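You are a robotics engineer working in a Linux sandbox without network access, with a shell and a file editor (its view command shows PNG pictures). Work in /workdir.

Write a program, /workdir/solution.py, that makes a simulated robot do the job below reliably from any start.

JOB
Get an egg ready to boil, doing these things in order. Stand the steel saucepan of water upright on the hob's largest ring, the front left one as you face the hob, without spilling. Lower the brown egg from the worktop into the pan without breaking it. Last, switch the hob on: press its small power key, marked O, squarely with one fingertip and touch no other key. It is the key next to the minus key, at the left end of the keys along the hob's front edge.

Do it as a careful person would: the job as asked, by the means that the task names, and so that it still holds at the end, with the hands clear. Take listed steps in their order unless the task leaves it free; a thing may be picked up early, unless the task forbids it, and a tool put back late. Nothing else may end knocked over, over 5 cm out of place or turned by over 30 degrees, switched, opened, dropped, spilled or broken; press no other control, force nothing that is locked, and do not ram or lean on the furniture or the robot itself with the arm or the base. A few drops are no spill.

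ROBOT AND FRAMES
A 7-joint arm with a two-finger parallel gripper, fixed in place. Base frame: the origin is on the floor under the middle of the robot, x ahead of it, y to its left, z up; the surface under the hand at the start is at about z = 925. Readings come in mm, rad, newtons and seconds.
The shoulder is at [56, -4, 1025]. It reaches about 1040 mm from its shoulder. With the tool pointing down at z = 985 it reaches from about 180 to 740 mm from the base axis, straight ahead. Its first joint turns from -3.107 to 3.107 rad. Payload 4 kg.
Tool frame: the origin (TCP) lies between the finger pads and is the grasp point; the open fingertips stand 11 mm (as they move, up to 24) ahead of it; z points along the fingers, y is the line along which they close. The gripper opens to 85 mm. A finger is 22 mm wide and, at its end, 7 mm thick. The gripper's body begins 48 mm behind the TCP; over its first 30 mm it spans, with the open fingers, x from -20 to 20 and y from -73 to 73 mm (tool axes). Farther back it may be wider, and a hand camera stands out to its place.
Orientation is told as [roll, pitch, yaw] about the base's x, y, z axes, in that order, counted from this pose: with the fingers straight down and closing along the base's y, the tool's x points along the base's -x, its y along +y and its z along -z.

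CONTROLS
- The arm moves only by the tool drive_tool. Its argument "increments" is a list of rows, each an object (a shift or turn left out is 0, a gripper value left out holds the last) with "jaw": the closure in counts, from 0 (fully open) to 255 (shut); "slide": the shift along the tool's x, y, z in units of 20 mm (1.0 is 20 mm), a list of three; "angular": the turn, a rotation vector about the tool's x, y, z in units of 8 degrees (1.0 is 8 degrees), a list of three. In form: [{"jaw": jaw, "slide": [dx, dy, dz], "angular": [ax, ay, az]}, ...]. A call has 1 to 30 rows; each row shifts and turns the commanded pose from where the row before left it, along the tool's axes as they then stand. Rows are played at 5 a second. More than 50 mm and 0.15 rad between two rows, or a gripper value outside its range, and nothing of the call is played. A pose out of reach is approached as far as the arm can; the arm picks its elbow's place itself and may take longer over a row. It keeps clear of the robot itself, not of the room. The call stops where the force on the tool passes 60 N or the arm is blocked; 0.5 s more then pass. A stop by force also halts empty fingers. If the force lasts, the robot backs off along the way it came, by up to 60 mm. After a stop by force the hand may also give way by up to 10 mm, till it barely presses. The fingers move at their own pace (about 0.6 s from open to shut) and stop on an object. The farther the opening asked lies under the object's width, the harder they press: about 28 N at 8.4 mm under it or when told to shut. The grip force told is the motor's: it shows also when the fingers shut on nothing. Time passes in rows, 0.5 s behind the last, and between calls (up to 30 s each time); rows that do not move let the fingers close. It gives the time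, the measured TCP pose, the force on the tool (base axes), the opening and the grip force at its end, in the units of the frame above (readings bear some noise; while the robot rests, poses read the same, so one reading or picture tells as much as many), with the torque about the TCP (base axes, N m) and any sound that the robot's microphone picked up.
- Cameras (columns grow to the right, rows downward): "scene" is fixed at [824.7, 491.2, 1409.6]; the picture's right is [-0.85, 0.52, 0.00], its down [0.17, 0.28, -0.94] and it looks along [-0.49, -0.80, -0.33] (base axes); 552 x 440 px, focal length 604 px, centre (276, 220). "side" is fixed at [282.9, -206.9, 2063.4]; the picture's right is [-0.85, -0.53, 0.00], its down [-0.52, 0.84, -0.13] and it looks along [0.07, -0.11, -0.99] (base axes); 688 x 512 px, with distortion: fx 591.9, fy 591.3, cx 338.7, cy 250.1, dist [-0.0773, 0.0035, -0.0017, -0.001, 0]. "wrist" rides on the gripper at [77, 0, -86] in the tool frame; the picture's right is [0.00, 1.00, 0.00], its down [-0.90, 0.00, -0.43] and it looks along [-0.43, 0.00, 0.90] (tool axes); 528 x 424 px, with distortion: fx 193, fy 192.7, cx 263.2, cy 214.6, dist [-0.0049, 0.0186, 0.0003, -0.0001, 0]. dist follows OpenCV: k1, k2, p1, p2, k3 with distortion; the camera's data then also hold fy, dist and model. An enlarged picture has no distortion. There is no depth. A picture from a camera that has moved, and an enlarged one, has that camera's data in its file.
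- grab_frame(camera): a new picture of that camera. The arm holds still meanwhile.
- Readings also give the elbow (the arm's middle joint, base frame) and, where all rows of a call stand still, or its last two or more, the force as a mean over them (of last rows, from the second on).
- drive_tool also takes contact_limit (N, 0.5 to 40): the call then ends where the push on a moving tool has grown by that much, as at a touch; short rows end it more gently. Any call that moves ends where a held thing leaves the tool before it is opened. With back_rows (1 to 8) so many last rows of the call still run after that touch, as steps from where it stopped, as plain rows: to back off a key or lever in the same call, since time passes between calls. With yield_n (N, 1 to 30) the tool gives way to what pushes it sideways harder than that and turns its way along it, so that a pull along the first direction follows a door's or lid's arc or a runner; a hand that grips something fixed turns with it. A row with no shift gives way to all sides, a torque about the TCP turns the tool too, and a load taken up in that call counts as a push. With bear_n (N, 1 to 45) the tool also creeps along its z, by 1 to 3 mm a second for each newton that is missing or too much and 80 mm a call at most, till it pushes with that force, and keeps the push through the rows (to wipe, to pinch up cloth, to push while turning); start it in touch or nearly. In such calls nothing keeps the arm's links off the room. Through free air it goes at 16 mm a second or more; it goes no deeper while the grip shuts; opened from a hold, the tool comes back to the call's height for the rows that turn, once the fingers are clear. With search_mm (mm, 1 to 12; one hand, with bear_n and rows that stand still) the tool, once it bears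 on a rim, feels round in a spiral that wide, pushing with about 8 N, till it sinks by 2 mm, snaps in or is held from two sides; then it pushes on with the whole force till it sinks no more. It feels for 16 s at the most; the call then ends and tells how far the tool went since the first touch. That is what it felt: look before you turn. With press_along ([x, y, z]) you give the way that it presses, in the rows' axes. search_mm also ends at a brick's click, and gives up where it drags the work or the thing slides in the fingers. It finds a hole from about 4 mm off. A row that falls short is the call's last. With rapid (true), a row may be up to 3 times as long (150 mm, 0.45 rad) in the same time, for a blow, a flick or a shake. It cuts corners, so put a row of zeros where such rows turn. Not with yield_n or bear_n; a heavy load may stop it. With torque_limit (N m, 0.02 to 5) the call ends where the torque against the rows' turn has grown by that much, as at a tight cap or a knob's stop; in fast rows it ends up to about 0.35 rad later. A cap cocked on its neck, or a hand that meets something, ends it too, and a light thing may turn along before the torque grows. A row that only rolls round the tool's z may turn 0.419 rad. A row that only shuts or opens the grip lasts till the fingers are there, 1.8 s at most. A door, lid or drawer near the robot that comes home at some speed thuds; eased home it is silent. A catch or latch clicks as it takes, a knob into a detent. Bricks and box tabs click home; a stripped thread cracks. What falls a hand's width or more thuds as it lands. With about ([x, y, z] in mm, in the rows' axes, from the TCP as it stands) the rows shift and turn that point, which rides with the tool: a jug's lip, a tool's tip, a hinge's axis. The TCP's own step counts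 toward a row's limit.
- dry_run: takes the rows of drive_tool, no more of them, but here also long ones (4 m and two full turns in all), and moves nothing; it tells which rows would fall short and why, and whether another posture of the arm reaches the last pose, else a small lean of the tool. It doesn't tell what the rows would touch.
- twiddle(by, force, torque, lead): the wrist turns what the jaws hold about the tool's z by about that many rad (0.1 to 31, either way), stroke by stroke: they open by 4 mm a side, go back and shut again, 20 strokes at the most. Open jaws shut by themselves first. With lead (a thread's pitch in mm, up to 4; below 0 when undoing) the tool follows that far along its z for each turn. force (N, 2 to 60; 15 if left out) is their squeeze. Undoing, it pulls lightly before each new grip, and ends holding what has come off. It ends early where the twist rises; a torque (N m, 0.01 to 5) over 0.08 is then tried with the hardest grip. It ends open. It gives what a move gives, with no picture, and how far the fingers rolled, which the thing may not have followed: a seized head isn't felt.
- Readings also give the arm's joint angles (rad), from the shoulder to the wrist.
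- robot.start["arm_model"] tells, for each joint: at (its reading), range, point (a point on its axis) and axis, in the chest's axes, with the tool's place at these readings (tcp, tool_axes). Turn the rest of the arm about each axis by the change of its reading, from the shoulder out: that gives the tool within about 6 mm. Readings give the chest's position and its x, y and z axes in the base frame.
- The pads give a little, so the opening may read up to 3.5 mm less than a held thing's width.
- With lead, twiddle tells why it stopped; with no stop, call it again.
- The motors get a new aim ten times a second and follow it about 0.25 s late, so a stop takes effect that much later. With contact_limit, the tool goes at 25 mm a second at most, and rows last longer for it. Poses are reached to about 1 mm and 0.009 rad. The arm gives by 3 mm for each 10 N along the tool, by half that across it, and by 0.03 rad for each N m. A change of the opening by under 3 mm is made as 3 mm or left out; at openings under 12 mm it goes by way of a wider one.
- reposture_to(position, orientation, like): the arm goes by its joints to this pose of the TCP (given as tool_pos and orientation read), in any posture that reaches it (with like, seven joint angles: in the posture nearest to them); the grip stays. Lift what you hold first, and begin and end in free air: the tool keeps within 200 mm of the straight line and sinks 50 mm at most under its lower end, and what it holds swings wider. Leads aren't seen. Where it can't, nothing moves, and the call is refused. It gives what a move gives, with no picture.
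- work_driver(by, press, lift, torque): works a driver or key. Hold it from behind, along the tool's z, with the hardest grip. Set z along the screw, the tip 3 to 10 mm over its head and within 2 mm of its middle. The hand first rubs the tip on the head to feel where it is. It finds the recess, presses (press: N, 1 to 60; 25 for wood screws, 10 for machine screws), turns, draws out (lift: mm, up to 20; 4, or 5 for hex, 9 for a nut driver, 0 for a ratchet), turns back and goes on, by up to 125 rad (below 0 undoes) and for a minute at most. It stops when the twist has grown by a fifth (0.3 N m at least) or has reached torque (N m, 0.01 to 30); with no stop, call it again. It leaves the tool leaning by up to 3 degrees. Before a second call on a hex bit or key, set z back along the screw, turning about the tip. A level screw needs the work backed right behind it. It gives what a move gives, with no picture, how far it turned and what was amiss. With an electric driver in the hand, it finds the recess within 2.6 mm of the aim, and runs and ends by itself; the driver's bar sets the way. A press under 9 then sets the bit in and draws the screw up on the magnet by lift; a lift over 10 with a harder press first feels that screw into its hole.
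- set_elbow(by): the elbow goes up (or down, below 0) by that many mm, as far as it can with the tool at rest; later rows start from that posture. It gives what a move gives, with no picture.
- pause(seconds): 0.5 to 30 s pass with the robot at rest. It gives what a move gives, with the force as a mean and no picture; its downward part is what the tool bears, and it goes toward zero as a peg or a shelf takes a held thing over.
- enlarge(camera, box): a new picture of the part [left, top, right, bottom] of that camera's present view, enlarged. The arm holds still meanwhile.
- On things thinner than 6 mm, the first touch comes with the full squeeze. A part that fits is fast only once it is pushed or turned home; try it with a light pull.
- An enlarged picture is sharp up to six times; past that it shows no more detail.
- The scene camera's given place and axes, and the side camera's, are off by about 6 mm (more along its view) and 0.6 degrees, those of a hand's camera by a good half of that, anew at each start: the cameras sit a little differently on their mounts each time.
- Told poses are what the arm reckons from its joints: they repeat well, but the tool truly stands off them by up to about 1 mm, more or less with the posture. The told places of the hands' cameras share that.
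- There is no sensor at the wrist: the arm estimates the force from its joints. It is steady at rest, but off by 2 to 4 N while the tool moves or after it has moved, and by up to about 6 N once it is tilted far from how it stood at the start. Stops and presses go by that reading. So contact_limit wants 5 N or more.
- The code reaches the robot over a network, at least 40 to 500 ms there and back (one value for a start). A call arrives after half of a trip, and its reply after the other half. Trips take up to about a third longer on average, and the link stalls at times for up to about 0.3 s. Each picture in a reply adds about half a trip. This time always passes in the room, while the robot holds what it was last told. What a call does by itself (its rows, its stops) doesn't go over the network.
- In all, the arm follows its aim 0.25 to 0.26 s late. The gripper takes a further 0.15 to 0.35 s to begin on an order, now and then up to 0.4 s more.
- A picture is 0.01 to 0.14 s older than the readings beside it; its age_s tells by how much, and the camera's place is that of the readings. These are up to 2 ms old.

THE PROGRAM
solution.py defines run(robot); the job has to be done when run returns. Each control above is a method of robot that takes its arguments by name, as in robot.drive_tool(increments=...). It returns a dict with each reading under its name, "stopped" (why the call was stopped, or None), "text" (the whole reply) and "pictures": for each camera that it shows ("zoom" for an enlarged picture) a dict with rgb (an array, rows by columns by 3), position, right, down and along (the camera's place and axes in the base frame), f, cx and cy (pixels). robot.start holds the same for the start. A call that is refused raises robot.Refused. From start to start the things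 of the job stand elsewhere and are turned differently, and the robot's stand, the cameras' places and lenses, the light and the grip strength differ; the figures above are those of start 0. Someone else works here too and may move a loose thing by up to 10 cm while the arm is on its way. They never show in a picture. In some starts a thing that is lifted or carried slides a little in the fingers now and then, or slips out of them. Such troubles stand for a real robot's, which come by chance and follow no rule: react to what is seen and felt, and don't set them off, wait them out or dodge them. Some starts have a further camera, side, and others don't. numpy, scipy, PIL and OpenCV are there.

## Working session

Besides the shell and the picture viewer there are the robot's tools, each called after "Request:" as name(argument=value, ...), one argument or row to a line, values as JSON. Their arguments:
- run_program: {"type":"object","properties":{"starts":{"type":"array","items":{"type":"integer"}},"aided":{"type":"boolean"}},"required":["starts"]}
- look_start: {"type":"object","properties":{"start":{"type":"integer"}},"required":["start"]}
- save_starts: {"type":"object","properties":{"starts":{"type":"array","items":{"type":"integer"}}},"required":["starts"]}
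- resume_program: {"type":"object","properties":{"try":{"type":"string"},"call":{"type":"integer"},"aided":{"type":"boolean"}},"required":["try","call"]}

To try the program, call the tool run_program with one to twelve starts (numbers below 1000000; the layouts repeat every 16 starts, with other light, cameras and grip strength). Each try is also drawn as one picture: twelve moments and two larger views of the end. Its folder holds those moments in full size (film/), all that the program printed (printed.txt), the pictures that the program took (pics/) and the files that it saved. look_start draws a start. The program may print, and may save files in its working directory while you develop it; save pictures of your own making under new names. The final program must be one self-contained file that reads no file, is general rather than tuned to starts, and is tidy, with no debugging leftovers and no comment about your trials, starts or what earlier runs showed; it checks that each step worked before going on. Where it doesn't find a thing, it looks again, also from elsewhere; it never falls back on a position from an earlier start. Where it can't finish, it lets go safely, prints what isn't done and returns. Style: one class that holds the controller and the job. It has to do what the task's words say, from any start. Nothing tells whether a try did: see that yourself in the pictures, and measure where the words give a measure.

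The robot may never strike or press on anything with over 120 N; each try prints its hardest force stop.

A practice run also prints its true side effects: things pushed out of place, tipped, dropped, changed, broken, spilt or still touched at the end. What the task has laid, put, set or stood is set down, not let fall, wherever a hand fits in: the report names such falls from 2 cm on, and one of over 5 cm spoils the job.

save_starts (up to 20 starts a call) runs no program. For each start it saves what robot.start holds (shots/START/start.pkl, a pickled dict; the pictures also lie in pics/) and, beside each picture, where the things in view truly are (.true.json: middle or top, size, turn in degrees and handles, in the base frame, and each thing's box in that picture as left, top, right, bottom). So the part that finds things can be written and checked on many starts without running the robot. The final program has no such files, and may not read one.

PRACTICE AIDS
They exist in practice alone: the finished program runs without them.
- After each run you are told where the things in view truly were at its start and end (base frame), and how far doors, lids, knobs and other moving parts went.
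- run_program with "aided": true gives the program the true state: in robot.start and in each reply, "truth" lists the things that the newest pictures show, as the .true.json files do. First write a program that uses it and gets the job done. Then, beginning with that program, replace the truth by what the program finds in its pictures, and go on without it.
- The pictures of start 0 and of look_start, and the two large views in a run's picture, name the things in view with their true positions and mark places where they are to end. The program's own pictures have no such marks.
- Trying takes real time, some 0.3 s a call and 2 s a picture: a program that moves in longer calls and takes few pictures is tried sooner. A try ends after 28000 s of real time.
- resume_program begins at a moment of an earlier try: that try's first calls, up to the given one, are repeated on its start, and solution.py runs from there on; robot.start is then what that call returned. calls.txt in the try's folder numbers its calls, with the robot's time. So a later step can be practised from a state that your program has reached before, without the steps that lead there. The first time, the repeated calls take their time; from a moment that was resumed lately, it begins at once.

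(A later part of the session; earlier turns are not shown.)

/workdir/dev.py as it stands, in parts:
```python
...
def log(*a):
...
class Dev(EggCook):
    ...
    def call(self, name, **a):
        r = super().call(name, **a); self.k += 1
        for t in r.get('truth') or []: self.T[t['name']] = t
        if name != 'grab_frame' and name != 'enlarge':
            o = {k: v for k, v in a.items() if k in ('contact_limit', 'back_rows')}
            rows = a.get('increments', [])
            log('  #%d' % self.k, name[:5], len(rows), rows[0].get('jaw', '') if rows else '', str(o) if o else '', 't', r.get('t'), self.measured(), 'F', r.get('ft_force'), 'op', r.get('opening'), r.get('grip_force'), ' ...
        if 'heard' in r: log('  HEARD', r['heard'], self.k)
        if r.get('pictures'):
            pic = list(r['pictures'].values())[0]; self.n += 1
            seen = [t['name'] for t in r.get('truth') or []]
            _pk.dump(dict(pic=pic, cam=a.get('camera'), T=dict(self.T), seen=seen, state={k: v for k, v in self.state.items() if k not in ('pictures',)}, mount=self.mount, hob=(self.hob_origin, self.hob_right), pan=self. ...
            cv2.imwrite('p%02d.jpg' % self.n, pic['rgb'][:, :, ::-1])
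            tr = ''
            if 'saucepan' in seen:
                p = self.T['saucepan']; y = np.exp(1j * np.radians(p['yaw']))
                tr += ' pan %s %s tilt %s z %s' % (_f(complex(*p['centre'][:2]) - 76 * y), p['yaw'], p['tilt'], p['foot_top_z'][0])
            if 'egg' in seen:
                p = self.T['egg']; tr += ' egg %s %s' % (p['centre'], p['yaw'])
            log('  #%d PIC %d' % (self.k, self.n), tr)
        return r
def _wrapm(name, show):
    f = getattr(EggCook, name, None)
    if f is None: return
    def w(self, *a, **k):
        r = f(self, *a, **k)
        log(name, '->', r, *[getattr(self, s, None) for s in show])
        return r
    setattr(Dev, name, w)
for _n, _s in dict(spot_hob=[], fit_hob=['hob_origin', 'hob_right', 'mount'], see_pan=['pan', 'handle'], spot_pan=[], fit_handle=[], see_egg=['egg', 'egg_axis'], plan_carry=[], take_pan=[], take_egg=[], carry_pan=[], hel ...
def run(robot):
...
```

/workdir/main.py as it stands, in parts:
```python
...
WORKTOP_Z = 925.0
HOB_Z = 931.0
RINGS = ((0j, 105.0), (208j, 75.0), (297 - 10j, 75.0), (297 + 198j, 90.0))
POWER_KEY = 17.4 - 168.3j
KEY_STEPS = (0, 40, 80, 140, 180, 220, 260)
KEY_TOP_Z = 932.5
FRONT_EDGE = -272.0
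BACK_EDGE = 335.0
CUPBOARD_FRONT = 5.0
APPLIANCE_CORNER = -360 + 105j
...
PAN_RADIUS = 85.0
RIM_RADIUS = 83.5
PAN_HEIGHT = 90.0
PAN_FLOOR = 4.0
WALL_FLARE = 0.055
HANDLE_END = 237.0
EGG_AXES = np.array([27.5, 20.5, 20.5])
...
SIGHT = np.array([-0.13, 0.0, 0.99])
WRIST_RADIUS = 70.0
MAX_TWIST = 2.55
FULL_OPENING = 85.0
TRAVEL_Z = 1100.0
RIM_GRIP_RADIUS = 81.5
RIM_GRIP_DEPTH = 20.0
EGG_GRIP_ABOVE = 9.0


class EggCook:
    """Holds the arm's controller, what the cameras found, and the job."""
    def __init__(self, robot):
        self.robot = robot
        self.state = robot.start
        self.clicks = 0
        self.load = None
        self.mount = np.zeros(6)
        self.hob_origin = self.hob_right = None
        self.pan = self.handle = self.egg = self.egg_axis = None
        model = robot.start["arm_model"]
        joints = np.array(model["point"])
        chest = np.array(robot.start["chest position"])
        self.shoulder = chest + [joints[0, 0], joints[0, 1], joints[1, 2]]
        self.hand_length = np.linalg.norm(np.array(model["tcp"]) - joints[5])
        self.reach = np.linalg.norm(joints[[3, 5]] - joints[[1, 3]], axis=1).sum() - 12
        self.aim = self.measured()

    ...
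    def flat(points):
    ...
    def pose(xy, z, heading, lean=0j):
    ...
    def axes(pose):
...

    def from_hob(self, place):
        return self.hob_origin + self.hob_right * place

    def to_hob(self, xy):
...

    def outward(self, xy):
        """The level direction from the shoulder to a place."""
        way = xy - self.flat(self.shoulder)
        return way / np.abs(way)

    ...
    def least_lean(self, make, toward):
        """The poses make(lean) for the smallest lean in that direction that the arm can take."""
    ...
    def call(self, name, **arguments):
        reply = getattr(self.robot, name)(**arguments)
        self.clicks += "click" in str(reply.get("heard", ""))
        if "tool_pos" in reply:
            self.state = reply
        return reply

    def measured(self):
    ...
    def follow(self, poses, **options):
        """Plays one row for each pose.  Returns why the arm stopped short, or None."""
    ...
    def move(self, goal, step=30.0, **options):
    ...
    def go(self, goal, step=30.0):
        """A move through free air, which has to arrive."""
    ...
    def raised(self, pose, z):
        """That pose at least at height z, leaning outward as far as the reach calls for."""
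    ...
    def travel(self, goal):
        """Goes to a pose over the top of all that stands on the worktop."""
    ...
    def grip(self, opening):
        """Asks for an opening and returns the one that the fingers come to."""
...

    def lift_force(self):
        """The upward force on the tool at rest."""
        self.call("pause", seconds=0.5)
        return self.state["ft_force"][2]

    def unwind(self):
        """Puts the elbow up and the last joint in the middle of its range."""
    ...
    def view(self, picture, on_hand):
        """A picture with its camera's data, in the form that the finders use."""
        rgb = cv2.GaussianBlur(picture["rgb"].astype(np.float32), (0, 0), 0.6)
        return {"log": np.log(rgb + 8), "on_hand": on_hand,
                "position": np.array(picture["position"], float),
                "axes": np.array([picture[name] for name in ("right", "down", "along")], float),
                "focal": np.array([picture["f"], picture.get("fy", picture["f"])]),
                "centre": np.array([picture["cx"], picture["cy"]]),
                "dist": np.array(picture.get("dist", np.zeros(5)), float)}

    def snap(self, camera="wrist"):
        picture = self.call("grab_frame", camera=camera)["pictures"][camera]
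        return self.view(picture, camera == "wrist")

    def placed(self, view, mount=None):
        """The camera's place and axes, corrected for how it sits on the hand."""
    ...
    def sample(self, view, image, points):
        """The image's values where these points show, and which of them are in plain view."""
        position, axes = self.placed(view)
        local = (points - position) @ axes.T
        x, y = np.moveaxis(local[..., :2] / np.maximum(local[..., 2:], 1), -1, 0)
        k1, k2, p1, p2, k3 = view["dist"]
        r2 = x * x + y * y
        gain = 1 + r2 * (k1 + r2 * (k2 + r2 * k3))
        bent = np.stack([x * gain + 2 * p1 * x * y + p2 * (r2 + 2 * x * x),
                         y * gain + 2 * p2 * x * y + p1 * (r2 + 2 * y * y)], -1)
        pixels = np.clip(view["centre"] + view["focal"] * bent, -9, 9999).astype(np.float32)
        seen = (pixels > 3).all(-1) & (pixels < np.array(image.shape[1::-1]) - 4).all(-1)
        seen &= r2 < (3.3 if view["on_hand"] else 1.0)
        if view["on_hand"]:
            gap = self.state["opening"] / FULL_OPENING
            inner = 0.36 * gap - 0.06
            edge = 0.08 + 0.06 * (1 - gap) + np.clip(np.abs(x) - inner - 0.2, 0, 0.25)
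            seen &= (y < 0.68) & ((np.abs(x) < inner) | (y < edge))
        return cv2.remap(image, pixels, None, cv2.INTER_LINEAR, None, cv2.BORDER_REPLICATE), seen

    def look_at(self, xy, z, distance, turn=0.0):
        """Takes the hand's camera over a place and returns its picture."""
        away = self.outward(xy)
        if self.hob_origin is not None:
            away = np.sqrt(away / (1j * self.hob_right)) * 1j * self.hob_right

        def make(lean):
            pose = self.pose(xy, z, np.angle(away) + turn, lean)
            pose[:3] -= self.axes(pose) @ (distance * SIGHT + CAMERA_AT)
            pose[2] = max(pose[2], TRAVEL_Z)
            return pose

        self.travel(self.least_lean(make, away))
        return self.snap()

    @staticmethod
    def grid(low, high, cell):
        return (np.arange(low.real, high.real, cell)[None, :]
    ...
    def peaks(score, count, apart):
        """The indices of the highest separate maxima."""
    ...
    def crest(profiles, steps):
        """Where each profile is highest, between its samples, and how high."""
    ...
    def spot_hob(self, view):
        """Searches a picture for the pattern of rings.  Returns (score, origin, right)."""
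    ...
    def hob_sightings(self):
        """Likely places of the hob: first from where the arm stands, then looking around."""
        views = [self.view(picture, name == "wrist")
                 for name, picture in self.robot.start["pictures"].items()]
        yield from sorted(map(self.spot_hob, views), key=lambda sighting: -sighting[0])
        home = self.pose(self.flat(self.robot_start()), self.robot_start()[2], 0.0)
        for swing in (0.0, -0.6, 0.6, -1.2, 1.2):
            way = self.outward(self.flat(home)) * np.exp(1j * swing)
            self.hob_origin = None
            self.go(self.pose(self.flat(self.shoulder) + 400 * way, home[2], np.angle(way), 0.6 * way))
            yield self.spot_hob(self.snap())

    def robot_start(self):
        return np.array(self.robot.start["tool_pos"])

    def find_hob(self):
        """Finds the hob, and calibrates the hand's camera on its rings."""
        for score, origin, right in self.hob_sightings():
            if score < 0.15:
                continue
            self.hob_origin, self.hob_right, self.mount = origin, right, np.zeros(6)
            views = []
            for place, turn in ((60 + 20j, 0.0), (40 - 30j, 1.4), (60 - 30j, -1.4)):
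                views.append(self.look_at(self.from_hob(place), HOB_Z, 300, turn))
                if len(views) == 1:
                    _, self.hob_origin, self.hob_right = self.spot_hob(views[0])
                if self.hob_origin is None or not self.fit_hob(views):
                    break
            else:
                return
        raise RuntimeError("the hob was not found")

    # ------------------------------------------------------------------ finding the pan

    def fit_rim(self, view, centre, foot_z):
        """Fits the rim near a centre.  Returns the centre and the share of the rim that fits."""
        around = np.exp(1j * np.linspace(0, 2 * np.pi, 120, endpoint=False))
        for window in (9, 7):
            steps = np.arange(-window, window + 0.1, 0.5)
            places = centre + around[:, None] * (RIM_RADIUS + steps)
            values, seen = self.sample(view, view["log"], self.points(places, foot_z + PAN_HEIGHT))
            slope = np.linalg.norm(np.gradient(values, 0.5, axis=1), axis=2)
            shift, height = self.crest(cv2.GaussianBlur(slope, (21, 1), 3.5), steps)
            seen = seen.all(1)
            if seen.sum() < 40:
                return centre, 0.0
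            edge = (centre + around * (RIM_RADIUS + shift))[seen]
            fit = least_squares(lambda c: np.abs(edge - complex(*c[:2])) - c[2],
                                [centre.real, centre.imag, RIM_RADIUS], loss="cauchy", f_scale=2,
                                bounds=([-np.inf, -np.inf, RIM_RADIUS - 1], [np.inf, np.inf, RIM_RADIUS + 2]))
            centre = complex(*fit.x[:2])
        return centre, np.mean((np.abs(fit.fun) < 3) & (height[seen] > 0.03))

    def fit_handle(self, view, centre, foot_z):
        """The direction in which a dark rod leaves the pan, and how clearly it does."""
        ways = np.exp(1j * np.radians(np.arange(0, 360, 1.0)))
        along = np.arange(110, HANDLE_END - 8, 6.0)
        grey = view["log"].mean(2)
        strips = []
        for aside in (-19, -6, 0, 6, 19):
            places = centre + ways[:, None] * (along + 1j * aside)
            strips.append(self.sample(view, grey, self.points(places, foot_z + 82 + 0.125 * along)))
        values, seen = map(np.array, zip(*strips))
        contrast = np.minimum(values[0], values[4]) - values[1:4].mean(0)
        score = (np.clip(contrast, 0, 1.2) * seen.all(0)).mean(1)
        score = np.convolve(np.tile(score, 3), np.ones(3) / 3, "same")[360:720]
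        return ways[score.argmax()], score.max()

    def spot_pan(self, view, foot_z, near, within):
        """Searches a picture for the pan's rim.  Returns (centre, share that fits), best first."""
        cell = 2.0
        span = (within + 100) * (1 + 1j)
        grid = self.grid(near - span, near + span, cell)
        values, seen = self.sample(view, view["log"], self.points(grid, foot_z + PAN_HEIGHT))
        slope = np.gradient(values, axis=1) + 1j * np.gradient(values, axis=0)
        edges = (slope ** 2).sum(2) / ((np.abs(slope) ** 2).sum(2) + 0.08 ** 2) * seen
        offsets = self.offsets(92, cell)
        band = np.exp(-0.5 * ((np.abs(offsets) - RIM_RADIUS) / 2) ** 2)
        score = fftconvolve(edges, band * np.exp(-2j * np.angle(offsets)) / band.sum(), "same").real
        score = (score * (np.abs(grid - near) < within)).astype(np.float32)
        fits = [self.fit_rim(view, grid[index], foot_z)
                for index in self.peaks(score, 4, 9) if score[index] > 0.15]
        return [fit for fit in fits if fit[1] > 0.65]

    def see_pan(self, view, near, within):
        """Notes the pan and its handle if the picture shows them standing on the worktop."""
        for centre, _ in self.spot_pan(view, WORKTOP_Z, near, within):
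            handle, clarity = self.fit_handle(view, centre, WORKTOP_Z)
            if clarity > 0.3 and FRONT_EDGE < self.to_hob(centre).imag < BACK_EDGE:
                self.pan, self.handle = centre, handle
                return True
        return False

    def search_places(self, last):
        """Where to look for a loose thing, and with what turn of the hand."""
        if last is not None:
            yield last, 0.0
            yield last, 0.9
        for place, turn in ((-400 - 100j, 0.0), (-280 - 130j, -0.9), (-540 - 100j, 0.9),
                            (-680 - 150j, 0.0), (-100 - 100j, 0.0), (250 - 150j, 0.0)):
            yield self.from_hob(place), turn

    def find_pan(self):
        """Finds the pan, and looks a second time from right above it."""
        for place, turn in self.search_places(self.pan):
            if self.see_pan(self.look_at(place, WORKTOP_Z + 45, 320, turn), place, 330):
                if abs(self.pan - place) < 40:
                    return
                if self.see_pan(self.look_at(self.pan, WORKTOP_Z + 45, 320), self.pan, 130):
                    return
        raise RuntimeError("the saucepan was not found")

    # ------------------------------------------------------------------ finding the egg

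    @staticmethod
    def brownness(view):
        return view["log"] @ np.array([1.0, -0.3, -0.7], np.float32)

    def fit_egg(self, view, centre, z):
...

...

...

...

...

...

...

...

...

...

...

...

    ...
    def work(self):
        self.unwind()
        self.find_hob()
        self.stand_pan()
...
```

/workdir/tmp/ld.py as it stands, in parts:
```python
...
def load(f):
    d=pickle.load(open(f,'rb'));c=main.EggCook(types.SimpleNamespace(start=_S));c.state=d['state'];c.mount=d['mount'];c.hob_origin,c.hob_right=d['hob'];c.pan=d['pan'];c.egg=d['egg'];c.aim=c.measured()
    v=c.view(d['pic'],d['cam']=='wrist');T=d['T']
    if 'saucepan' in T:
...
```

```bash
cd /workdir; cp main.py tmp/main_v1.py; python3 - <<'E'
s=open('main.py').read()
head=s[:s.index("    # ------------------------------------------------------------------ finding the pan")]
def rep(a,b):
    global head
    assert head.count(a)==1,a
    head=head.replace(a,b)
rep("""RINGS = (""","""HOB_CORNERS = (-146 - 194j, 444 + 326j)
RINGS = (""")
rep("""KEY_STEPS = (0, 40, 80, 140, 180, 220, 260)
KEY_TOP_Z = 932.5
""","""KEY_TOP_Z = 932.5
KEY_MARK_RADIUS = 3.8
""")
rep("""WRIST_RADIUS = 70.0
MAX_TWIST = 2.55
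FULL_OPENING = 85.0
TRAVEL_Z = 1100.0
RIM_GRIP_RADIUS = 81.5
RIM_GRIP_DEPTH = 20.0
EGG_GRIP_ABOVE = 9.0
""","""HAND_OUTLINE = np.array([95 - 25j, 95 + 25j, 20 + 73j, -20 + 73j, -40, -20 - 73j, 20 - 73j])
FINGER_THICKNESS = 7.0
WRIST_RADIUS = 70.0
MAX_TWIST = 2.55
FULL_OPENING = 85.0

# How the job is done.
TRAVEL_Z = 1100.0
RIM_GRIP_RADIUS = 81.5
RIM_GRIP_DEPTH = 20.0
RING_TOLERANCE = 12.0
EGG_GRIP_ABOVE = 9.0
KEY_OPENING = 40.0
KEY_FORCES = (10, 20, 35)
MAX_TRIES = 16
""")
rep("""        self.clicks = 0
        self.load = None
        self.mount = np.zeros(6)
        self.hob_origin = self.hob_right = None
        self.pan = self.handle = self.egg = self.egg_axis = None
""","""        self.mount = np.zeros(6)
        self.hob_origin = self.hob_right = None
        self.pan = self.handle = self.egg = self.egg_axis = None
        self.load = self.egg_hold = None
        self.full_squeeze = 28.0
        self.presses = 0
        self.hob_found = self.egg_in_pan = self.hob_on = False
""")
rep("""    def from_hob(self, place):""","""    def backed(self, pose, distance):
        \"\"\"That pose drawn back along the fingers.\"\"\"
        return pose - distance * np.r_[self.axes(pose)[:, 2], 0, 0, 0]

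    def from_hob(self, place):""")
rep("""    def outward(self, xy):""","""    def surface(self, xy):
        \"\"\"The height of the hob or of the worktop at a place.\"\"\"
        place, (low, high) = self.to_hob(xy), HOB_CORNERS
        on_hob = low.real < place.real < high.real and low.imag < place.imag < high.imag
        return HOB_Z if on_hob else WORKTOP_Z

    def outward(self, xy):""")
rep("""        self.clicks += "click" in str(reply.get("heard", ""))
""","""        if self.presses and "click" in str(reply.get("heard", "")):
            self.hob_on = True
""")
rep("""    def lift_force(self):
        \"\"\"The upward force on the tool at rest.\"\"\"
        self.call("pause", seconds=0.5)
        return self.state["ft_force"][2]

""","")
rep("""    def snap(self, camera="wrist"):
        picture = self.call("grab_frame", camera=camera)["pictures"][camera]
        return self.view(picture, camera == "wrist")
""","""    def snap(self):
        return self.view(self.call("grab_frame", camera="wrist")["pictures"]["wrist"], True)
""")
rep("""        return {"log": np.log(rgb + 8), "on_hand": on_hand,
""","""        return {"log": np.log(rgb + 8), "on_hand": on_hand, "opening": self.state["opening"],
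""")
rep("""gap = self.state["opening"] / FULL_OPENING""","""gap = view["opening"] / FULL_OPENING""")
rep("""        away = self.outward(xy)
        if self.hob_origin is not None:
            away = np.sqrt(away / (1j * self.hob_right)) * 1j * self.hob_right
""","""        to_wall = 1j * self.hob_right
        away = np.sqrt(self.outward(xy) / to_wall) * to_wall
""")
rep("""        self.travel(self.least_lean(make, away))
        return self.snap()
""","""        self.travel(self.least_lean(make, away))
        if self.state["opening"] < FULL_OPENING - 5:
            self.grip(FULL_OPENING)
        return self.snap()
""")
rep("""        home = self.pose(self.flat(self.robot_start()), self.robot_start()[2], 0.0)
        for swing in (0.0, -0.6, 0.6, -1.2, 1.2):
            way = self.outward(self.flat(home)) * np.exp(1j * swing)
            self.hob_origin = None
            self.go(self.pose(self.flat(self.shoulder) + 400 * way, home[2], np.angle(way), 0.6 * way))
            yield self.spot_hob(self.snap())

    def robot_start(self):
        return np.array(self.robot.start["tool_pos"])
""","""        home = np.array(self.robot.start["tool_pos"])
        for swing in (0.0, -0.6, 0.6, -1.2, 1.2):
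            way = self.outward(self.flat(home)) * np.exp(1j * swing)
            xy = self.flat(self.shoulder) + 400 * way
            self.go(self.pose(xy, home[2], np.angle(way), 0.6 * way))
            yield self.spot_hob(self.snap())
""")
rep("""        for score, origin, right in self.hob_sightings():""","""        self.unwind()
        for score, origin, right in self.hob_sightings():""")
rep("""            else:
                return
        raise RuntimeError("the hob was not found")""","""            else:
                self.hob_found = True
                return
        raise RuntimeError("the hob was not found")""")
tail='''    # ------------------------------------------------------------------ finding the pan

    def search_places(self, last):
        """Where to look for a loose thing, and with what turn of the hand."""
        if last is not None:
            yield last, 0.0
            yield last, 0.9
        for place, turn in ((-400 - 100j, 0.0), (-280 - 130j, -0.9), (-540 - 100j, 0.9),
                            (-680 - 150j, 0.0), (-100 - 100j, 0.0), (250 - 150j, 0.0)):
            yield self.from_hob(place), turn

    def fit_rim(self, view, centre):
        """Fits the rim near a centre.  Returns the centre and the share of the rim that fits."""
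        around = np.exp(1j * np.linspace(0, 2 * np.pi, 120, endpoint=False))
        limits = ([-np.inf, -np.inf, RIM_RADIUS - 1], [np.inf, np.inf, RIM_RADIUS + 2])
        for window in (9, 7):
            steps = np.arange(-window, window + 0.1, 0.5)
            points = self.points(centre + around[:, None] * (RIM_RADIUS + steps),
                                 self.surface(centre) + PAN_HEIGHT)
            values, seen = self.sample(view, view["log"], points)
            slope = np.linalg.norm(np.gradient(values, 0.5, axis=1), axis=2)
            shift, height = self.crest(cv2.GaussianBlur(slope, (21, 1), 3.5), steps)
            seen = seen.all(1)
            if seen.sum() < 40:
                return centre, 0.0
            edge = (centre + around * (RIM_RADIUS + shift))[seen]
            fit = least_squares(lambda c, edge: np.abs(edge - complex(*c[:2])) - c[2],
                                [centre.real, centre.imag, RIM_RADIUS], args=(edge,),
                                loss="cauchy", f_scale=2, bounds=limits)
            centre = complex(*fit.x[:2])
        return centre, np.mean((np.abs(fit.fun) < 3) & (height[seen] > 0.03))

    def is_ring(self, view, centre):
        """Whether a rim with that centre would show just where one of the hob's rings does."""
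        position, _ = self.placed(view)
        scale = (position[2] - HOB_Z) / (position[2] - self.surface(centre) - PAN_HEIGHT)
        behind = self.to_hob(self.flat(position) + (centre - self.flat(position)) * scale)
        return any(abs(behind - ring) < 20 and abs(RIM_RADIUS * scale - radius) < 13
                   for ring, radius in RINGS)

    def spot_pan(self, view, near, within):
        """Searches a picture for the pan's rim.  Returns its centre, or None."""
        cell = 2.0
        span = (within + 100) * (1 + 1j)
        grid = self.grid(near - span, near + span, cell)
        points = self.points(grid, self.surface(near) + PAN_HEIGHT)
        values, seen = self.sample(view, view["log"], points)
        slope = np.gradient(values, axis=1) + 1j * np.gradient(values, axis=0)
        edges = (slope ** 2).sum(2) / ((np.abs(slope) ** 2).sum(2) + 0.08 ** 2) * seen
        offsets = self.offsets(92, cell)
        band = np.exp(-0.5 * ((np.abs(offsets) - RIM_RADIUS) / 2) ** 2)
        score = fftconvolve(edges, band * np.exp(-2j * np.angle(offsets)) / band.sum(), "same").real
        score = (score * (np.abs(grid - near) < within)).astype(np.float32)
        for index in self.peaks(score, 5, 9):
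            centre, share = self.fit_rim(view, grid[index])
            if score[index] > 0.15 and share > 0.75 and not self.is_ring(view, centre):
                return centre
        return None

    def handle_edges(self, view, centre, ways):
        """How clearly both edges of a rod show along each of these ways out from the pan."""
        along = np.arange(108, HANDLE_END - 9, 6.0)
        z = self.surface(centre) + 82 + 0.125 * along
        strips = [self.sample(view, view["log"].mean(2),
                              self.points(centre + ways[:, None] * (along + 1j * aside), z))
                  for aside in (-16, -6, 6, 16)]
        values, seen = map(np.array, zip(*strips))
        left, right = values[0] - values[1], values[3] - values[2]
        contrast = np.minimum(np.abs(left), np.abs(right)) * (left * right > 0)
        return np.clip(contrast / np.where(left > 0, 0.6, 0.3), 0, 1) * seen.all(0)

    def find_handle(self, view, centre):
        """The way that the handle points, seen from more sides if need be, or None."""
        ways = np.exp(1j * np.radians(np.arange(360.0)))
        edges = self.handle_edges(view, centre, ways)
        for turn in (1.1, -1.1, 0.0):
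            if edges.mean(1).max() > 0.65:
                break
            view = self.look_at(centre, HOB_Z + 45, 330, turn)
            edges = np.maximum(edges, self.handle_edges(view, centre, ways))
        score = edges.mean(1)
        if score.max() < 0.65:
            return None
        best = (score > score.max() - 0.1) & (np.abs(ways - ways[score.argmax()]) < 0.15)
        return np.exp(1j * np.angle(ways[best].sum()))

    def find_pan(self):
        for place, turn in self.search_places(self.pan):
            view = self.look_at(place, HOB_Z + 45, 320, turn)
            centre = self.spot_pan(view, place, 330)
            if centre is not None:
                self.pan, self.handle = centre, self.find_handle(view, centre)
                if self.handle is not None:
                    return
        raise RuntimeError("the saucepan was not found")

    def confirm_pan(self, view, tolerance):
        """Checks that the pan stands where it should.  If not, it has to be found anew."""
        centre = self.spot_pan(view, self.pan, 130)
        if centre is None or abs(centre - self.pan) > tolerance:
            self.handle = None
        if centre is not None:
            self.pan = centre
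        if self.handle is None:
            raise RuntimeError("the saucepan is not where it was expected")

    # ------------------------------------------------------------------ finding the egg

    @staticmethod
    def brownness(view):
        return view["log"] @ np.array([1.0, -0.3, -0.7], np.float32)

    def brown_spots(self, view, z, near, within):
        """The places of egg-sized patches that are browner than their surroundings."""
        cell = 2.0
        span = (within + 50) * (1 + 1j)
        grid = self.grid(near - span, near + span, cell)
        brown, seen = self.sample(view, self.brownness(view), self.points(grid, z))
        distance = np.abs(self.offsets(46, cell))
        score = np.zeros(grid.shape, np.float32)
        for sign, mask in ((1, distance < 16), (-1, (distance > 34) & (distance < 46))):
            total, count = (fftconvolve(image, mask * 1.0, "same") for image in (brown * seen, seen))
            score += sign * total / np.maximum(count, 1)
            score -= count < 0.3 * mask.sum()
        score *= seen & (np.abs(grid - near) < within)
        return [grid[index] for index in self.peaks(score, 8, 15) if score[index] > 0.12]

    def fit_egg(self, view, centre, z):
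        """Fits the egg's outline near a centre.  Returns (centre, long axis) or None."""
        position, _ = self.placed(view)
        brown = self.brownness(view)
        around = np.linspace(0, 2 * np.pi, 48, endpoint=False)
        steps = np.arange(11, 38, 0.5)
        limits = ([-np.inf] * 3 + [0.7], [np.inf] * 3 + [1.3])

        def misses(guess, rays):
            frame = Rotation.from_euler("z", guess[2]).as_matrix() / (EGG_AXES * guess[3])
            start, ways = (position - [guess[0], guess[1], z]) @ frame, rays @ frame
            gap = np.linalg.norm(np.cross(start, ways), axis=1) / np.linalg.norm(ways, axis=1)
            return (gap - 1) * EGG_AXES[1] * guess[3]

        for _ in range(2):
            middle = self.points(centre, z)
            sides = np.linalg.svd((middle - position)[None])[2][1:]
            spokes = np.c_[np.cos(around), np.sin(around)] @ sides
            values, seen = self.sample(view, brown, middle + spokes[:, None] * steps[:, None])
            fall = cv2.GaussianBlur(-np.gradient(values, axis=1), (9, 1), 1.5)
            radius, height = self.crest(fall, steps)
            seen = (seen | (steps > radius[:, None] + 2)).all(1)
            if seen.sum() < 36:
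                return None
            rays = (middle + spokes * radius[:, None] - position)[seen]
            fit = min((least_squares(misses, [centre.real, centre.imag, angle, 1.0], args=(rays,),
                                     loss="cauchy", f_scale=1.5, x_scale=[1, 1, 0.1, 0.05],
                                     bounds=limits)
                       for angle in (0.0, 1.0, 2.0)), key=lambda result: result.cost)
            centre = complex(*fit.x[:2])
        if abs(fit.x[3] - 1) > 0.15 or np.mean((np.abs(fit.fun) < 2) & (height[seen] > 0.01)) < 0.7:
            return None
        return centre, np.exp(1j * fit.x[2])

    def see_egg(self, view, near, within):
        """Notes the egg if the picture shows it lying outside the pan."""
        for spot in self.brown_spots(view, self.surface(near) + EGG_AXES[2], near, within):
            if (self.to_hob(spot).imag < FRONT_EDGE - 10 or abs(spot - self.pan) < PAN_RADIUS + 10
                    or self.appliance_gap(self.to_hob(spot)) < -40):
                continue
            found = self.fit_egg(view, spot, self.surface(spot) + EGG_AXES[2])
            if found:
                self.egg, self.egg_axis = found
                return True
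        return False

    def find_egg(self):
        for place, turn in self.search_places(self.egg):
            if self.see_egg(self.look_at(place, WORKTOP_Z, 330, turn), place, 330):
                return
        raise RuntimeError("the egg was not found")

    def look_into_pan(self):
        """Checks the pan's place, and notes whether the egg lies in it."""
        z = self.surface(self.pan) + PAN_FLOOR + EGG_AXES[2]
        for aside, turn in ((0, 0.0), (-50, 0.8), (50, -0.8)):
            view = self.look_at(self.pan + aside * self.hob_right, HOB_Z + 45, 225, turn)
            self.confirm_pan(view, 15)
            if any(self.fit_egg(view, spot, z) for spot in self.brown_spots(view, z, self.pan, 70)):
                self.egg_in_pan, self.egg = True, None
                return

    # ------------------------------------------------------------------ the saucepan

    @staticmethod
    def appliance_gap(places):
        """The distance to the wall and to the back strip where the kettle and the jars stand."""
        past = places - APPLIANCE_CORNER
        outside = np.hypot(np.maximum(past.real, 0), np.maximum(-past.imag, 0))
        inside = np.minimum(np.maximum(past.real, -past.imag), 0)
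        return np.minimum(outside + inside, BACK_EDGE - places.imag)

    def pan_gap(self, xy):
        """The level distance to the pan and its handle."""
        place = (xy - self.pan) / self.handle
        return np.minimum(np.abs(place) - PAN_RADIUS,
                          np.abs(place - np.clip(place.real, 0, HANDLE_END)) - 11)

    def rim_grip(self, centre, side, hand, pitch, foot_z):
        """The pose that pinches the pan's wall on that side, with the camera to that hand."""
        heading = side * 1j * hand
        return self.pose(centre + RIM_GRIP_RADIUS * side, foot_z + PAN_HEIGHT - RIM_GRIP_DEPTH,
                         np.angle(heading), pitch * heading - WALL_FLARE * side)

    def plan_carry(self):
        """Chooses a grip on the rim near the handle, where the pan hangs most level, a low way
        round the egg, and a turn that takes the handle clear of the kettle, the egg and the key."""
        start, handle = self.to_hob(self.pan), self.handle / self.hob_right
        egg = 1e4 if self.egg_in_pan else self.to_hob(self.egg)
        t = np.linspace(0, 1, 25)
        bends = (start / 2 + self.grid(-300 - 300j, 301 + 301j, 30.0)).reshape(-1, 1)
        paths = (1 - t) ** 2 * start + 2 * t * (1 - t) * bends

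        def crowding(gap, wanted):
            least = np.minimum(gap[..., 0] - 1, 12)
            return (0.1 * (np.maximum(wanted - gap, 0) ** 2).mean(-1)
                    + 1e4 * (gap.min(-1) < least))

        egg_cost = crowding(np.abs(paths - egg) - PAN_RADIUS - EGG_AXES[0], 70)
        path_cost = (0.2 * np.abs(np.diff(paths)).sum(1) + np.minimum(egg_cost, 2000)
                     + crowding(self.appliance_gap(paths) - PAN_RADIUS, 40)
                     + crowding(paths.imag - FRONT_EDGE - 50, 50))
        sides, hands, pitches = (each.reshape(-1, 1) for each in np.meshgrid(
            np.exp(1j * np.radians(np.arange(0, 360, 10))), [1, -1], [0.0, 0.25, 0.5]))
        to_handle = np.angle(handle / sides)[:, 0]
        grip_cost = (200 * pitches[:, 0] - 40 * np.cos(to_handle)
                     + 1e4 * (np.abs(to_handle) < np.where(to_handle * hands[:, 0] > 0, 1.3, 0.7)))
        best = (np.inf, None)
        for turn in np.radians(np.arange(-150, 151, 15)):
            end = handle * np.exp(1j * turn)
            from_egg = np.abs(end * np.linspace(100, HANDLE_END, 8) - egg).min()
            end_cost = (15 * abs(turn) + 1e4 * (abs(np.angle(end / POWER_KEY)) < 1.15)
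                        + 60 * max(-end.imag, 0) + 3 * max(150 - from_egg, 0))
            for begin in (0.0, 0.5):
                spin = np.exp(1j * turn * np.clip((t - begin) / (1 - begin), 0, 1))
                gap = np.minimum(*(self.appliance_gap(paths + reach * handle * spin)
                                   for reach in (160, HANDLE_END))) - 11
                cost = path_cost + crowding(gap, 40)
                way = cost.argmin()
                lift = 65 if egg_cost[way] >= 2000 else 28
                poses = self.rim_grip(self.from_hob(paths[way]), sides * spin * self.hob_right,
                                      hands, pitches, WORKTOP_Z + lift)
                leeway = self.leeway(poses).min(1)
                total = (cost[way] + end_cost + grip_cost + 1e4 * (leeway < 0)
                         + 1.5 * np.maximum(25 - leeway, 0))
                if total.min() < best[0]:
                    best = total.min(), poses[total.argmin()]
        if best[0] > 9000:
            raise RuntimeError("there is no clear way for the saucepan")
        return best[1]

    def take_pan(self, hold):
        """Looks once more from right above the grip, then pinches the rim."""
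        self.travel(self.raised(hold, TRAVEL_Z))
        view = self.snap()
        self.confirm_pan(view, 8)
        if not self.egg_in_pan:
            egg = self.egg
            if self.see_egg(view, egg, 130) and abs(self.egg - egg) > 15:
                raise RuntimeError("the egg is not where it was expected")
        self.grip(48)
        self.go(self.raised(hold, hold[2] + RIM_GRIP_DEPTH + 35))
        if self.move(hold, 5, contact_limit=8) or not 1.5 < self.grip(0) < 12:
            self.grip(48)
            self.handle = None
            raise RuntimeError("the fingers missed the saucepan's rim")
        self.load = "pan"
        self.full_squeeze = self.state["grip_force"]

    def carry_pan(self, carry):
        """Carries the pan in short legs.  Ends early where it touches, slips or tilts too far."""
        unloaded = self.state["ft_force"][2]
        stopped = self.move(carry[0], 4)
        for leg in np.array_split(carry[1:], 6):
            weight, gape = unloaded - self.state["ft_force"][2], self.state["opening"]
            if stopped or weight < 4 or not 1.5 < gape < 15:
                return
            # A pan that levers the fingers apart hangs lower on its far side.
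            leg = leg + [0, 0, np.clip(4 * (gape - 4), 0, 30), 0, 0, 0]
            if leg[0, 2] > self.aim[2] + 3:
                self.go(self.raised(self.aim, leg[0, 2]), 4)
            stopped = self.follow(leg, contact_limit=15)

    def set_pan_down(self):
        """Lowers the pan till it stands, lets go and lifts the fingers out."""
        down = self.aim.copy()
        down[2] = self.surface(self.flat(down)) + PAN_HEIGHT - RIM_GRIP_DEPTH - 3
        if down[2] < self.aim[2]:
            self.move(down, 2, contact_limit=14)
        self.grip(20)
        self.grip(48)
        self.load = None
        self.aim = self.measured()
        self.go(self.raised(self.aim, HOB_Z + PAN_HEIGHT + 40), 10)

    def pan_on_ring(self):
        return self.handle is not None and abs(self.pan - self.hob_origin) < RING_TOLERANCE

    def stand_pan(self):
        if self.handle is None:
            self.find_pan()
        if self.pan_on_ring():
            return
        if self.egg is None and not self.egg_in_pan:
            self.find_egg()
        carry = self.plan_carry()
        hold = carry[0].copy()
        hold[2] = self.surface(self.pan) + PAN_HEIGHT - RIM_GRIP_DEPTH
        self.take_pan(hold)
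        handle, self.handle = self.handle, None
        self.carry_pan(carry)
        turn = np.exp(1j * (self.aim[3] - hold[3]))
        self.pan = self.flat(self.aim) + turn * (self.pan - self.flat(hold))
        self.set_pan_down()
        view = self.look_at(self.pan, HOB_Z + 45, 225)
        self.handle = handle * turn
        self.confirm_pan(view, 15)

    # ------------------------------------------------------------------ the egg

    def egg_grip(self, heading):
        """The pose that holds the egg where it lies."""
        def make(lean):
            middle = self.pose(self.egg, self.surface(self.egg) + EGG_AXES[2], heading, lean)
            return self.backed(middle, EGG_GRIP_ABOVE)

        return self.least_lean(make, self.outward(self.egg))

    def egg_heading(self):
        """The heading that takes the egg across its waist with the hand clear of the pan."""
        skews = np.array([0.0, 0.3, -0.3] * 2)
        ways = self.egg_axis * np.repeat([1, -1], 3) * np.exp(1j * skews)
        twists = np.abs(np.angle(ways / self.outward(self.egg)))
        gaps = self.pan_gap(self.egg + ways[:, None] * HAND_OUTLINE).min(1)
        cost = twists + 10 * np.abs(skews) + np.maximum(15 - gaps, 0) + 1e3 * (twists > 2.3)
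        return np.angle(ways[cost.argmin()])

    def holds_egg(self):
        return self.state["grip_force"] > 4 and 36 < self.state["opening"] < 47

    def take_egg(self):
        """Looks once more from close above the egg, then takes it with a gentle squeeze."""
        self.travel(self.backed(self.egg_grip(self.egg_heading()), 75))
        before = self.egg
        if not self.see_egg(self.snap(), before, 130) or abs(self.egg - before) > 10:
            raise RuntimeError("the egg is not where it was expected")
        hold = self.egg_grip(self.egg_heading())
        self.grip(68)
        self.go(self.backed(hold, 45))
        if self.move(hold, 4, contact_limit=6) is None:
            self.grip(46)
            self.grip(2 * EGG_AXES[1] - np.clip(180 / self.full_squeeze, 4.5, 6.5))
        if not self.holds_egg():
            self.grip(68)
            raise RuntimeError("the fingers missed the egg")
        self.load, self.egg_hold = "egg", hold

    def carry_egg(self, goal, step=20.0):
        self.go(goal, step)
        if not self.holds_egg():
            raise RuntimeError("the egg slipped out of the fingers")

    def bring_egg(self, over):
        """Carries the egg close above the worktop as far as the pan allows, then over the rim."""
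        low_z = self.aim[2] + 18
        self.carry_egg(self.raised(self.aim, low_z), 5)
        way = np.linspace(self.flat(self.aim), self.pan, 60)
        free = way[:np.argmax(self.pan_gap(way) < np.abs(HAND_OUTLINE).max() + 10)]
        if len(free):
            self.carry_egg(self.raised(self.pose(free[-1], low_z, over[3]), low_z))
        self.carry_egg(self.raised(self.aim, over[2] + 20))
        self.carry_egg(self.raised(over, over[2] + 20))
        self.carry_egg(over)

    def set_egg_down(self, rest):
        """Lowers the egg along the fingers till it touches the ground, and lets go."""
        if self.move(self.backed(rest, 18), 5, contact_limit=7) is None:
            self.move(self.backed(rest, -8), 1, contact_limit=5)
        if not self.holds_egg() or self.aim[2] > rest[2] + 22:
            raise RuntimeError("the egg did not get all the way down")
        self.grip(50)
        self.load = None
        self.go(self.backed(rest, 110), 10)

    def lower_egg(self):
        if abs(self.egg - self.pan) < PAN_RADIUS + 30:
            self.look_into_pan()
            if self.egg_in_pan:
                return
        self.find_egg()
        self.take_egg()
        away = self.outward(self.pan)

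        def make(lean):
            z = HOB_Z + PAN_FLOOR + EGG_AXES[2] + EGG_GRIP_ABOVE
            rest = self.pose(self.pan + 45 * lean, z, np.angle(away), lean)
            return np.array([rest, self.backed(rest, 110)])

        rest, over = self.least_lean(make, away)
        self.bring_egg(over)
        self.confirm_pan(self.snap(), 10)
        self.set_egg_down(rest)
        self.egg = self.pan
        self.look_into_pan()

    # ------------------------------------------------------------------ the power key

    def find_key(self):
        """Finds the O on the power key."""
        near = self.from_hob(POWER_KEY)
        cell = 0.5
        grid = self.grid(near - 22 - 22j, near + 22 + 22j, cell)
        mark = np.exp(-0.5 * ((np.abs(self.offsets(10, cell)) - KEY_MARK_RADIUS) / 1.8) ** 2)
        for aside, turn in ((0, 0.0), (50, 0.5), (-50, -0.5)):
            view = self.look_at(near + aside * self.hob_right, HOB_Z, 200, turn)
            patch, _ = self.sample(view, view["log"].mean(2), self.points(grid, KEY_TOP_Z))
            match = cv2.matchTemplate(patch, mark.astype(np.float32), cv2.TM_CCOEFF_NORMED)
            row, column = np.array(self.peaks(match, 1, 3)[0]) + len(mark) // 2
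            if match.max() > 0.6 and abs(grid[row, column] - near) < 8:
                return grid[row, column]
        raise RuntimeError("the power key was not found")

    def switch_on(self):
        """Presses the key with one fingertip, the other hanging beyond the hob's front edge."""
        key = self.find_key()
        offset = (self.grip(KEY_OPENING) + FINGER_THICKNESS) / 2
        touch = self.pose(key - 1j * self.hob_right * offset, KEY_TOP_Z + 21,
                          np.angle(self.hob_right))
        self.travel(self.backed(touch, 30))
        self.go(self.backed(touch, 8), 6)
        force = KEY_FORCES[self.presses]
        self.presses += 1
        self.move(self.backed(touch, -5 - force / 2), 1, contact_limit=force)
        self.go(self.backed(touch, 30))
        if not self.hob_on:
            raise RuntimeError("the power key did not click")

    # ------------------------------------------------------------------ the job

    def let_go(self):
        """Puts down whatever the hand still holds, and lifts the hand clear."""
        if self.load == "pan":
            self.set_pan_down()
        elif self.load == "egg" and self.holds_egg():
            self.travel(self.backed(self.egg_hold, 30))
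            self.set_egg_down(self.egg_hold)
        elif self.load == "egg":
            self.load, self.egg = None, self.flat(self.aim)
            self.grip(50)
        self.go(self.raised(self.aim, TRAVEL_Z), 20)

    def next_step(self):
        if self.load:
            return self.let_go
        if not self.hob_found:
            return self.find_hob
        if not self.pan_on_ring():
            return self.stand_pan
        if not self.egg_in_pan:
            return self.lower_egg
        if not self.hob_on and self.presses < len(KEY_FORCES):
            return self.switch_on
        return None

    def attempt(self, step):
        try:
            step()
        except (RuntimeError, ValueError, self.robot.Refused) as trouble:
            print(f"{step.__name__}: {trouble}")

    def work(self):
        for _ in range(MAX_TRIES):
            step = self.next_step()
            if step is None:
                break
            self.attempt(step)
        self.attempt(self.let_go)
        for done, what in ((self.pan_on_ring(), "standing the saucepan on the ring"),
                           (self.egg_in_pan, "lowering the egg into the pan"),
                           (self.hob_on, "switching the hob on")):
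            print("Done:" if done else "Not done:", what)


def run(robot):
    EggCook(robot).work()
'''
open('main.py','w').write(head+tail)
E
cd tmp; sed -i "s/v=c.view(d\['pic'\]/v=c.view(d['pic']/" ld.py
cat > t_all.py <<'E'
from ld import *
from multiprocessing import Pool
def job(f):
    c,v,d=load(f);out=[]
    if c.hob_origin is None or 'find_hob' in d['by'] or d['load']=='pan': return []
    pos=c.placed(v)[0];n=f[14:-4]
    if 'switch_on' in d['by']:
        if pos[2]<1130: return []
        c.look_at=lambda *a:v
        try: out.append(('key',n,abs(c.find_key()-complex(*d['T']['hob power key']['centre'][:2]))))
        except RuntimeError: out.append(('key',n,999))
        return out
    vis=c.sample(v,v['log'],c.points((d['tpan']+84*np.exp(1j*np.arange(60)*np.pi/30))[None],d['tfoot']+90))[1].mean()
    if pos[2]>1130:
        r=c.spot_pan(v,c.flat(pos),330);dist=abs(c.flat(pos)-d['tpan'])
        if r is not None: out.append(('pan',n,abs(r-d['tpan'])))
        elif vis>.5 and dist<300: out.append(('pan',n,999))
    c.pan=d['tpan']
    if d['load']: return out
    inpan=abs(d['tegg']-d['tpan'])<80
    if d['tfoot']>928 and abs(c.flat(pos)-d['tpan'])<90:
        z=955.5;g=any(c.fit_egg(v,s,z) for s in c.brown_spots(v,z,c.pan,70));out.append(('inpan',n,0 if g==inpan else 999))
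    ring=c.points((d['tegg']+24*np.exp(1j*np.arange(8)*np.pi/4))[None],d['teggz'])
    evis=c.sample(v,v['log'],ring)[1].all() and not inpan and 'egg' in d['seen'] and abs(c.flat(pos)-d['tegg'])<300
    if c.see_egg(v,c.flat(pos),330): out.append(('egg',n,abs(c.egg-d['tegg'])))
    elif evis: out.append(('egg',n,999))
    return out
if __name__=='__main__':
    fs=sorted(sum([glob.glob('/workdir/runs/%s_start*/p??.pkl'%r) for r in sys.argv[1:]],[]))
    R=sum(Pool(2).map(job,fs),[])
    for k in ('key','pan','inpan','egg'):
        E=[r for r in R if r[0]==k];print(k,len(E),'median %.1f'%np.median([r[2] for r in E]),[(r[1],round(r[2],1)) for r in E if r[2]>(2.5 if k=='key' else 4.5)])
E
OMP_NUM_THREADS=1 python3 t_all.py 010 | sed 's/np.float64//g'
```

```text
key 11 median 1.4 [('010_start0/p21', (3.3)), ('010_start2/p21', (3.2))]
pan 90 median 1.6 [('010_start0/p12', 999), ('010_start0/p20', 999), ('010_start1/p11', 999), ('010_start1/p19', 999), ('010_start10/p12', 999), ('010_start10/p23', 999), ('010_start13/p11', 999), ('010_start13/p20', 999), ('010_start14/p11', 999), ('010_start14/p23', 999), ('010_start15/p10', 999), ('010_start15/p18', 999), ('010_start2/p12', 999), ('010_start2/p20', 999), ('010_start3/p12', 999), ('010_start3/p20', 999), ('010_start4/p11', 999), ('010_start4/p19', 999), ('010_start5/p11', 999), ('010_start5/p19', 999), ('010_start7/p12', 999), ('010_start7/p20', 999)]
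inpan 22 median 0.0 []
egg 82 median 2.2 [('010_start3/p15', 4.5)]
```

```bash
cd /workdir; python3 - <<'E'
s=open('dev.py').read()
a=s.index("for _n, _s in dict(");b=s.index("def run(robot)")
s=s[:a]+"""for _n, _s in dict(fit_hob=['hob_origin', 'hob_right', 'mount'], spot_pan=[], find_handle=[], see_egg=['egg', 'egg_axis'], take_pan=[], take_egg=[], carry_pan=[], find_key=[], look_into_pan=['egg_in_pan'], stand_pan=[], lower_egg=[], switch_on=[], let_go=[]).items(): _wrapm(_n, _s)
_print = print
def print(*a):
    log('PRINT', *a)
    if a[0] != 'Done:': _print(*a)
"""+s[b:]
s=s.replace("    setattr(Dev, name, w)","    w.__name__ = name\n    setattr(Dev, name, w)")
s=s.replace("'STOP ' + r['stopped'][:90]","'STOP ' + r['stopped'][:160]")
s=s.replace("'j4/7', r['joint angles'][3], r['joint angles'][6], ","")
open('dev.py','w').write(s)
E
cat main.py dev.py > solution.py; python3 -m pyflakes main.py; awk 'length>100' main.py
```

```text
            total, count = (fftconvolve(image, mask * 1.0, "same") for image in (brown * seen, seen))
python3.13: No module named pyflakes
```

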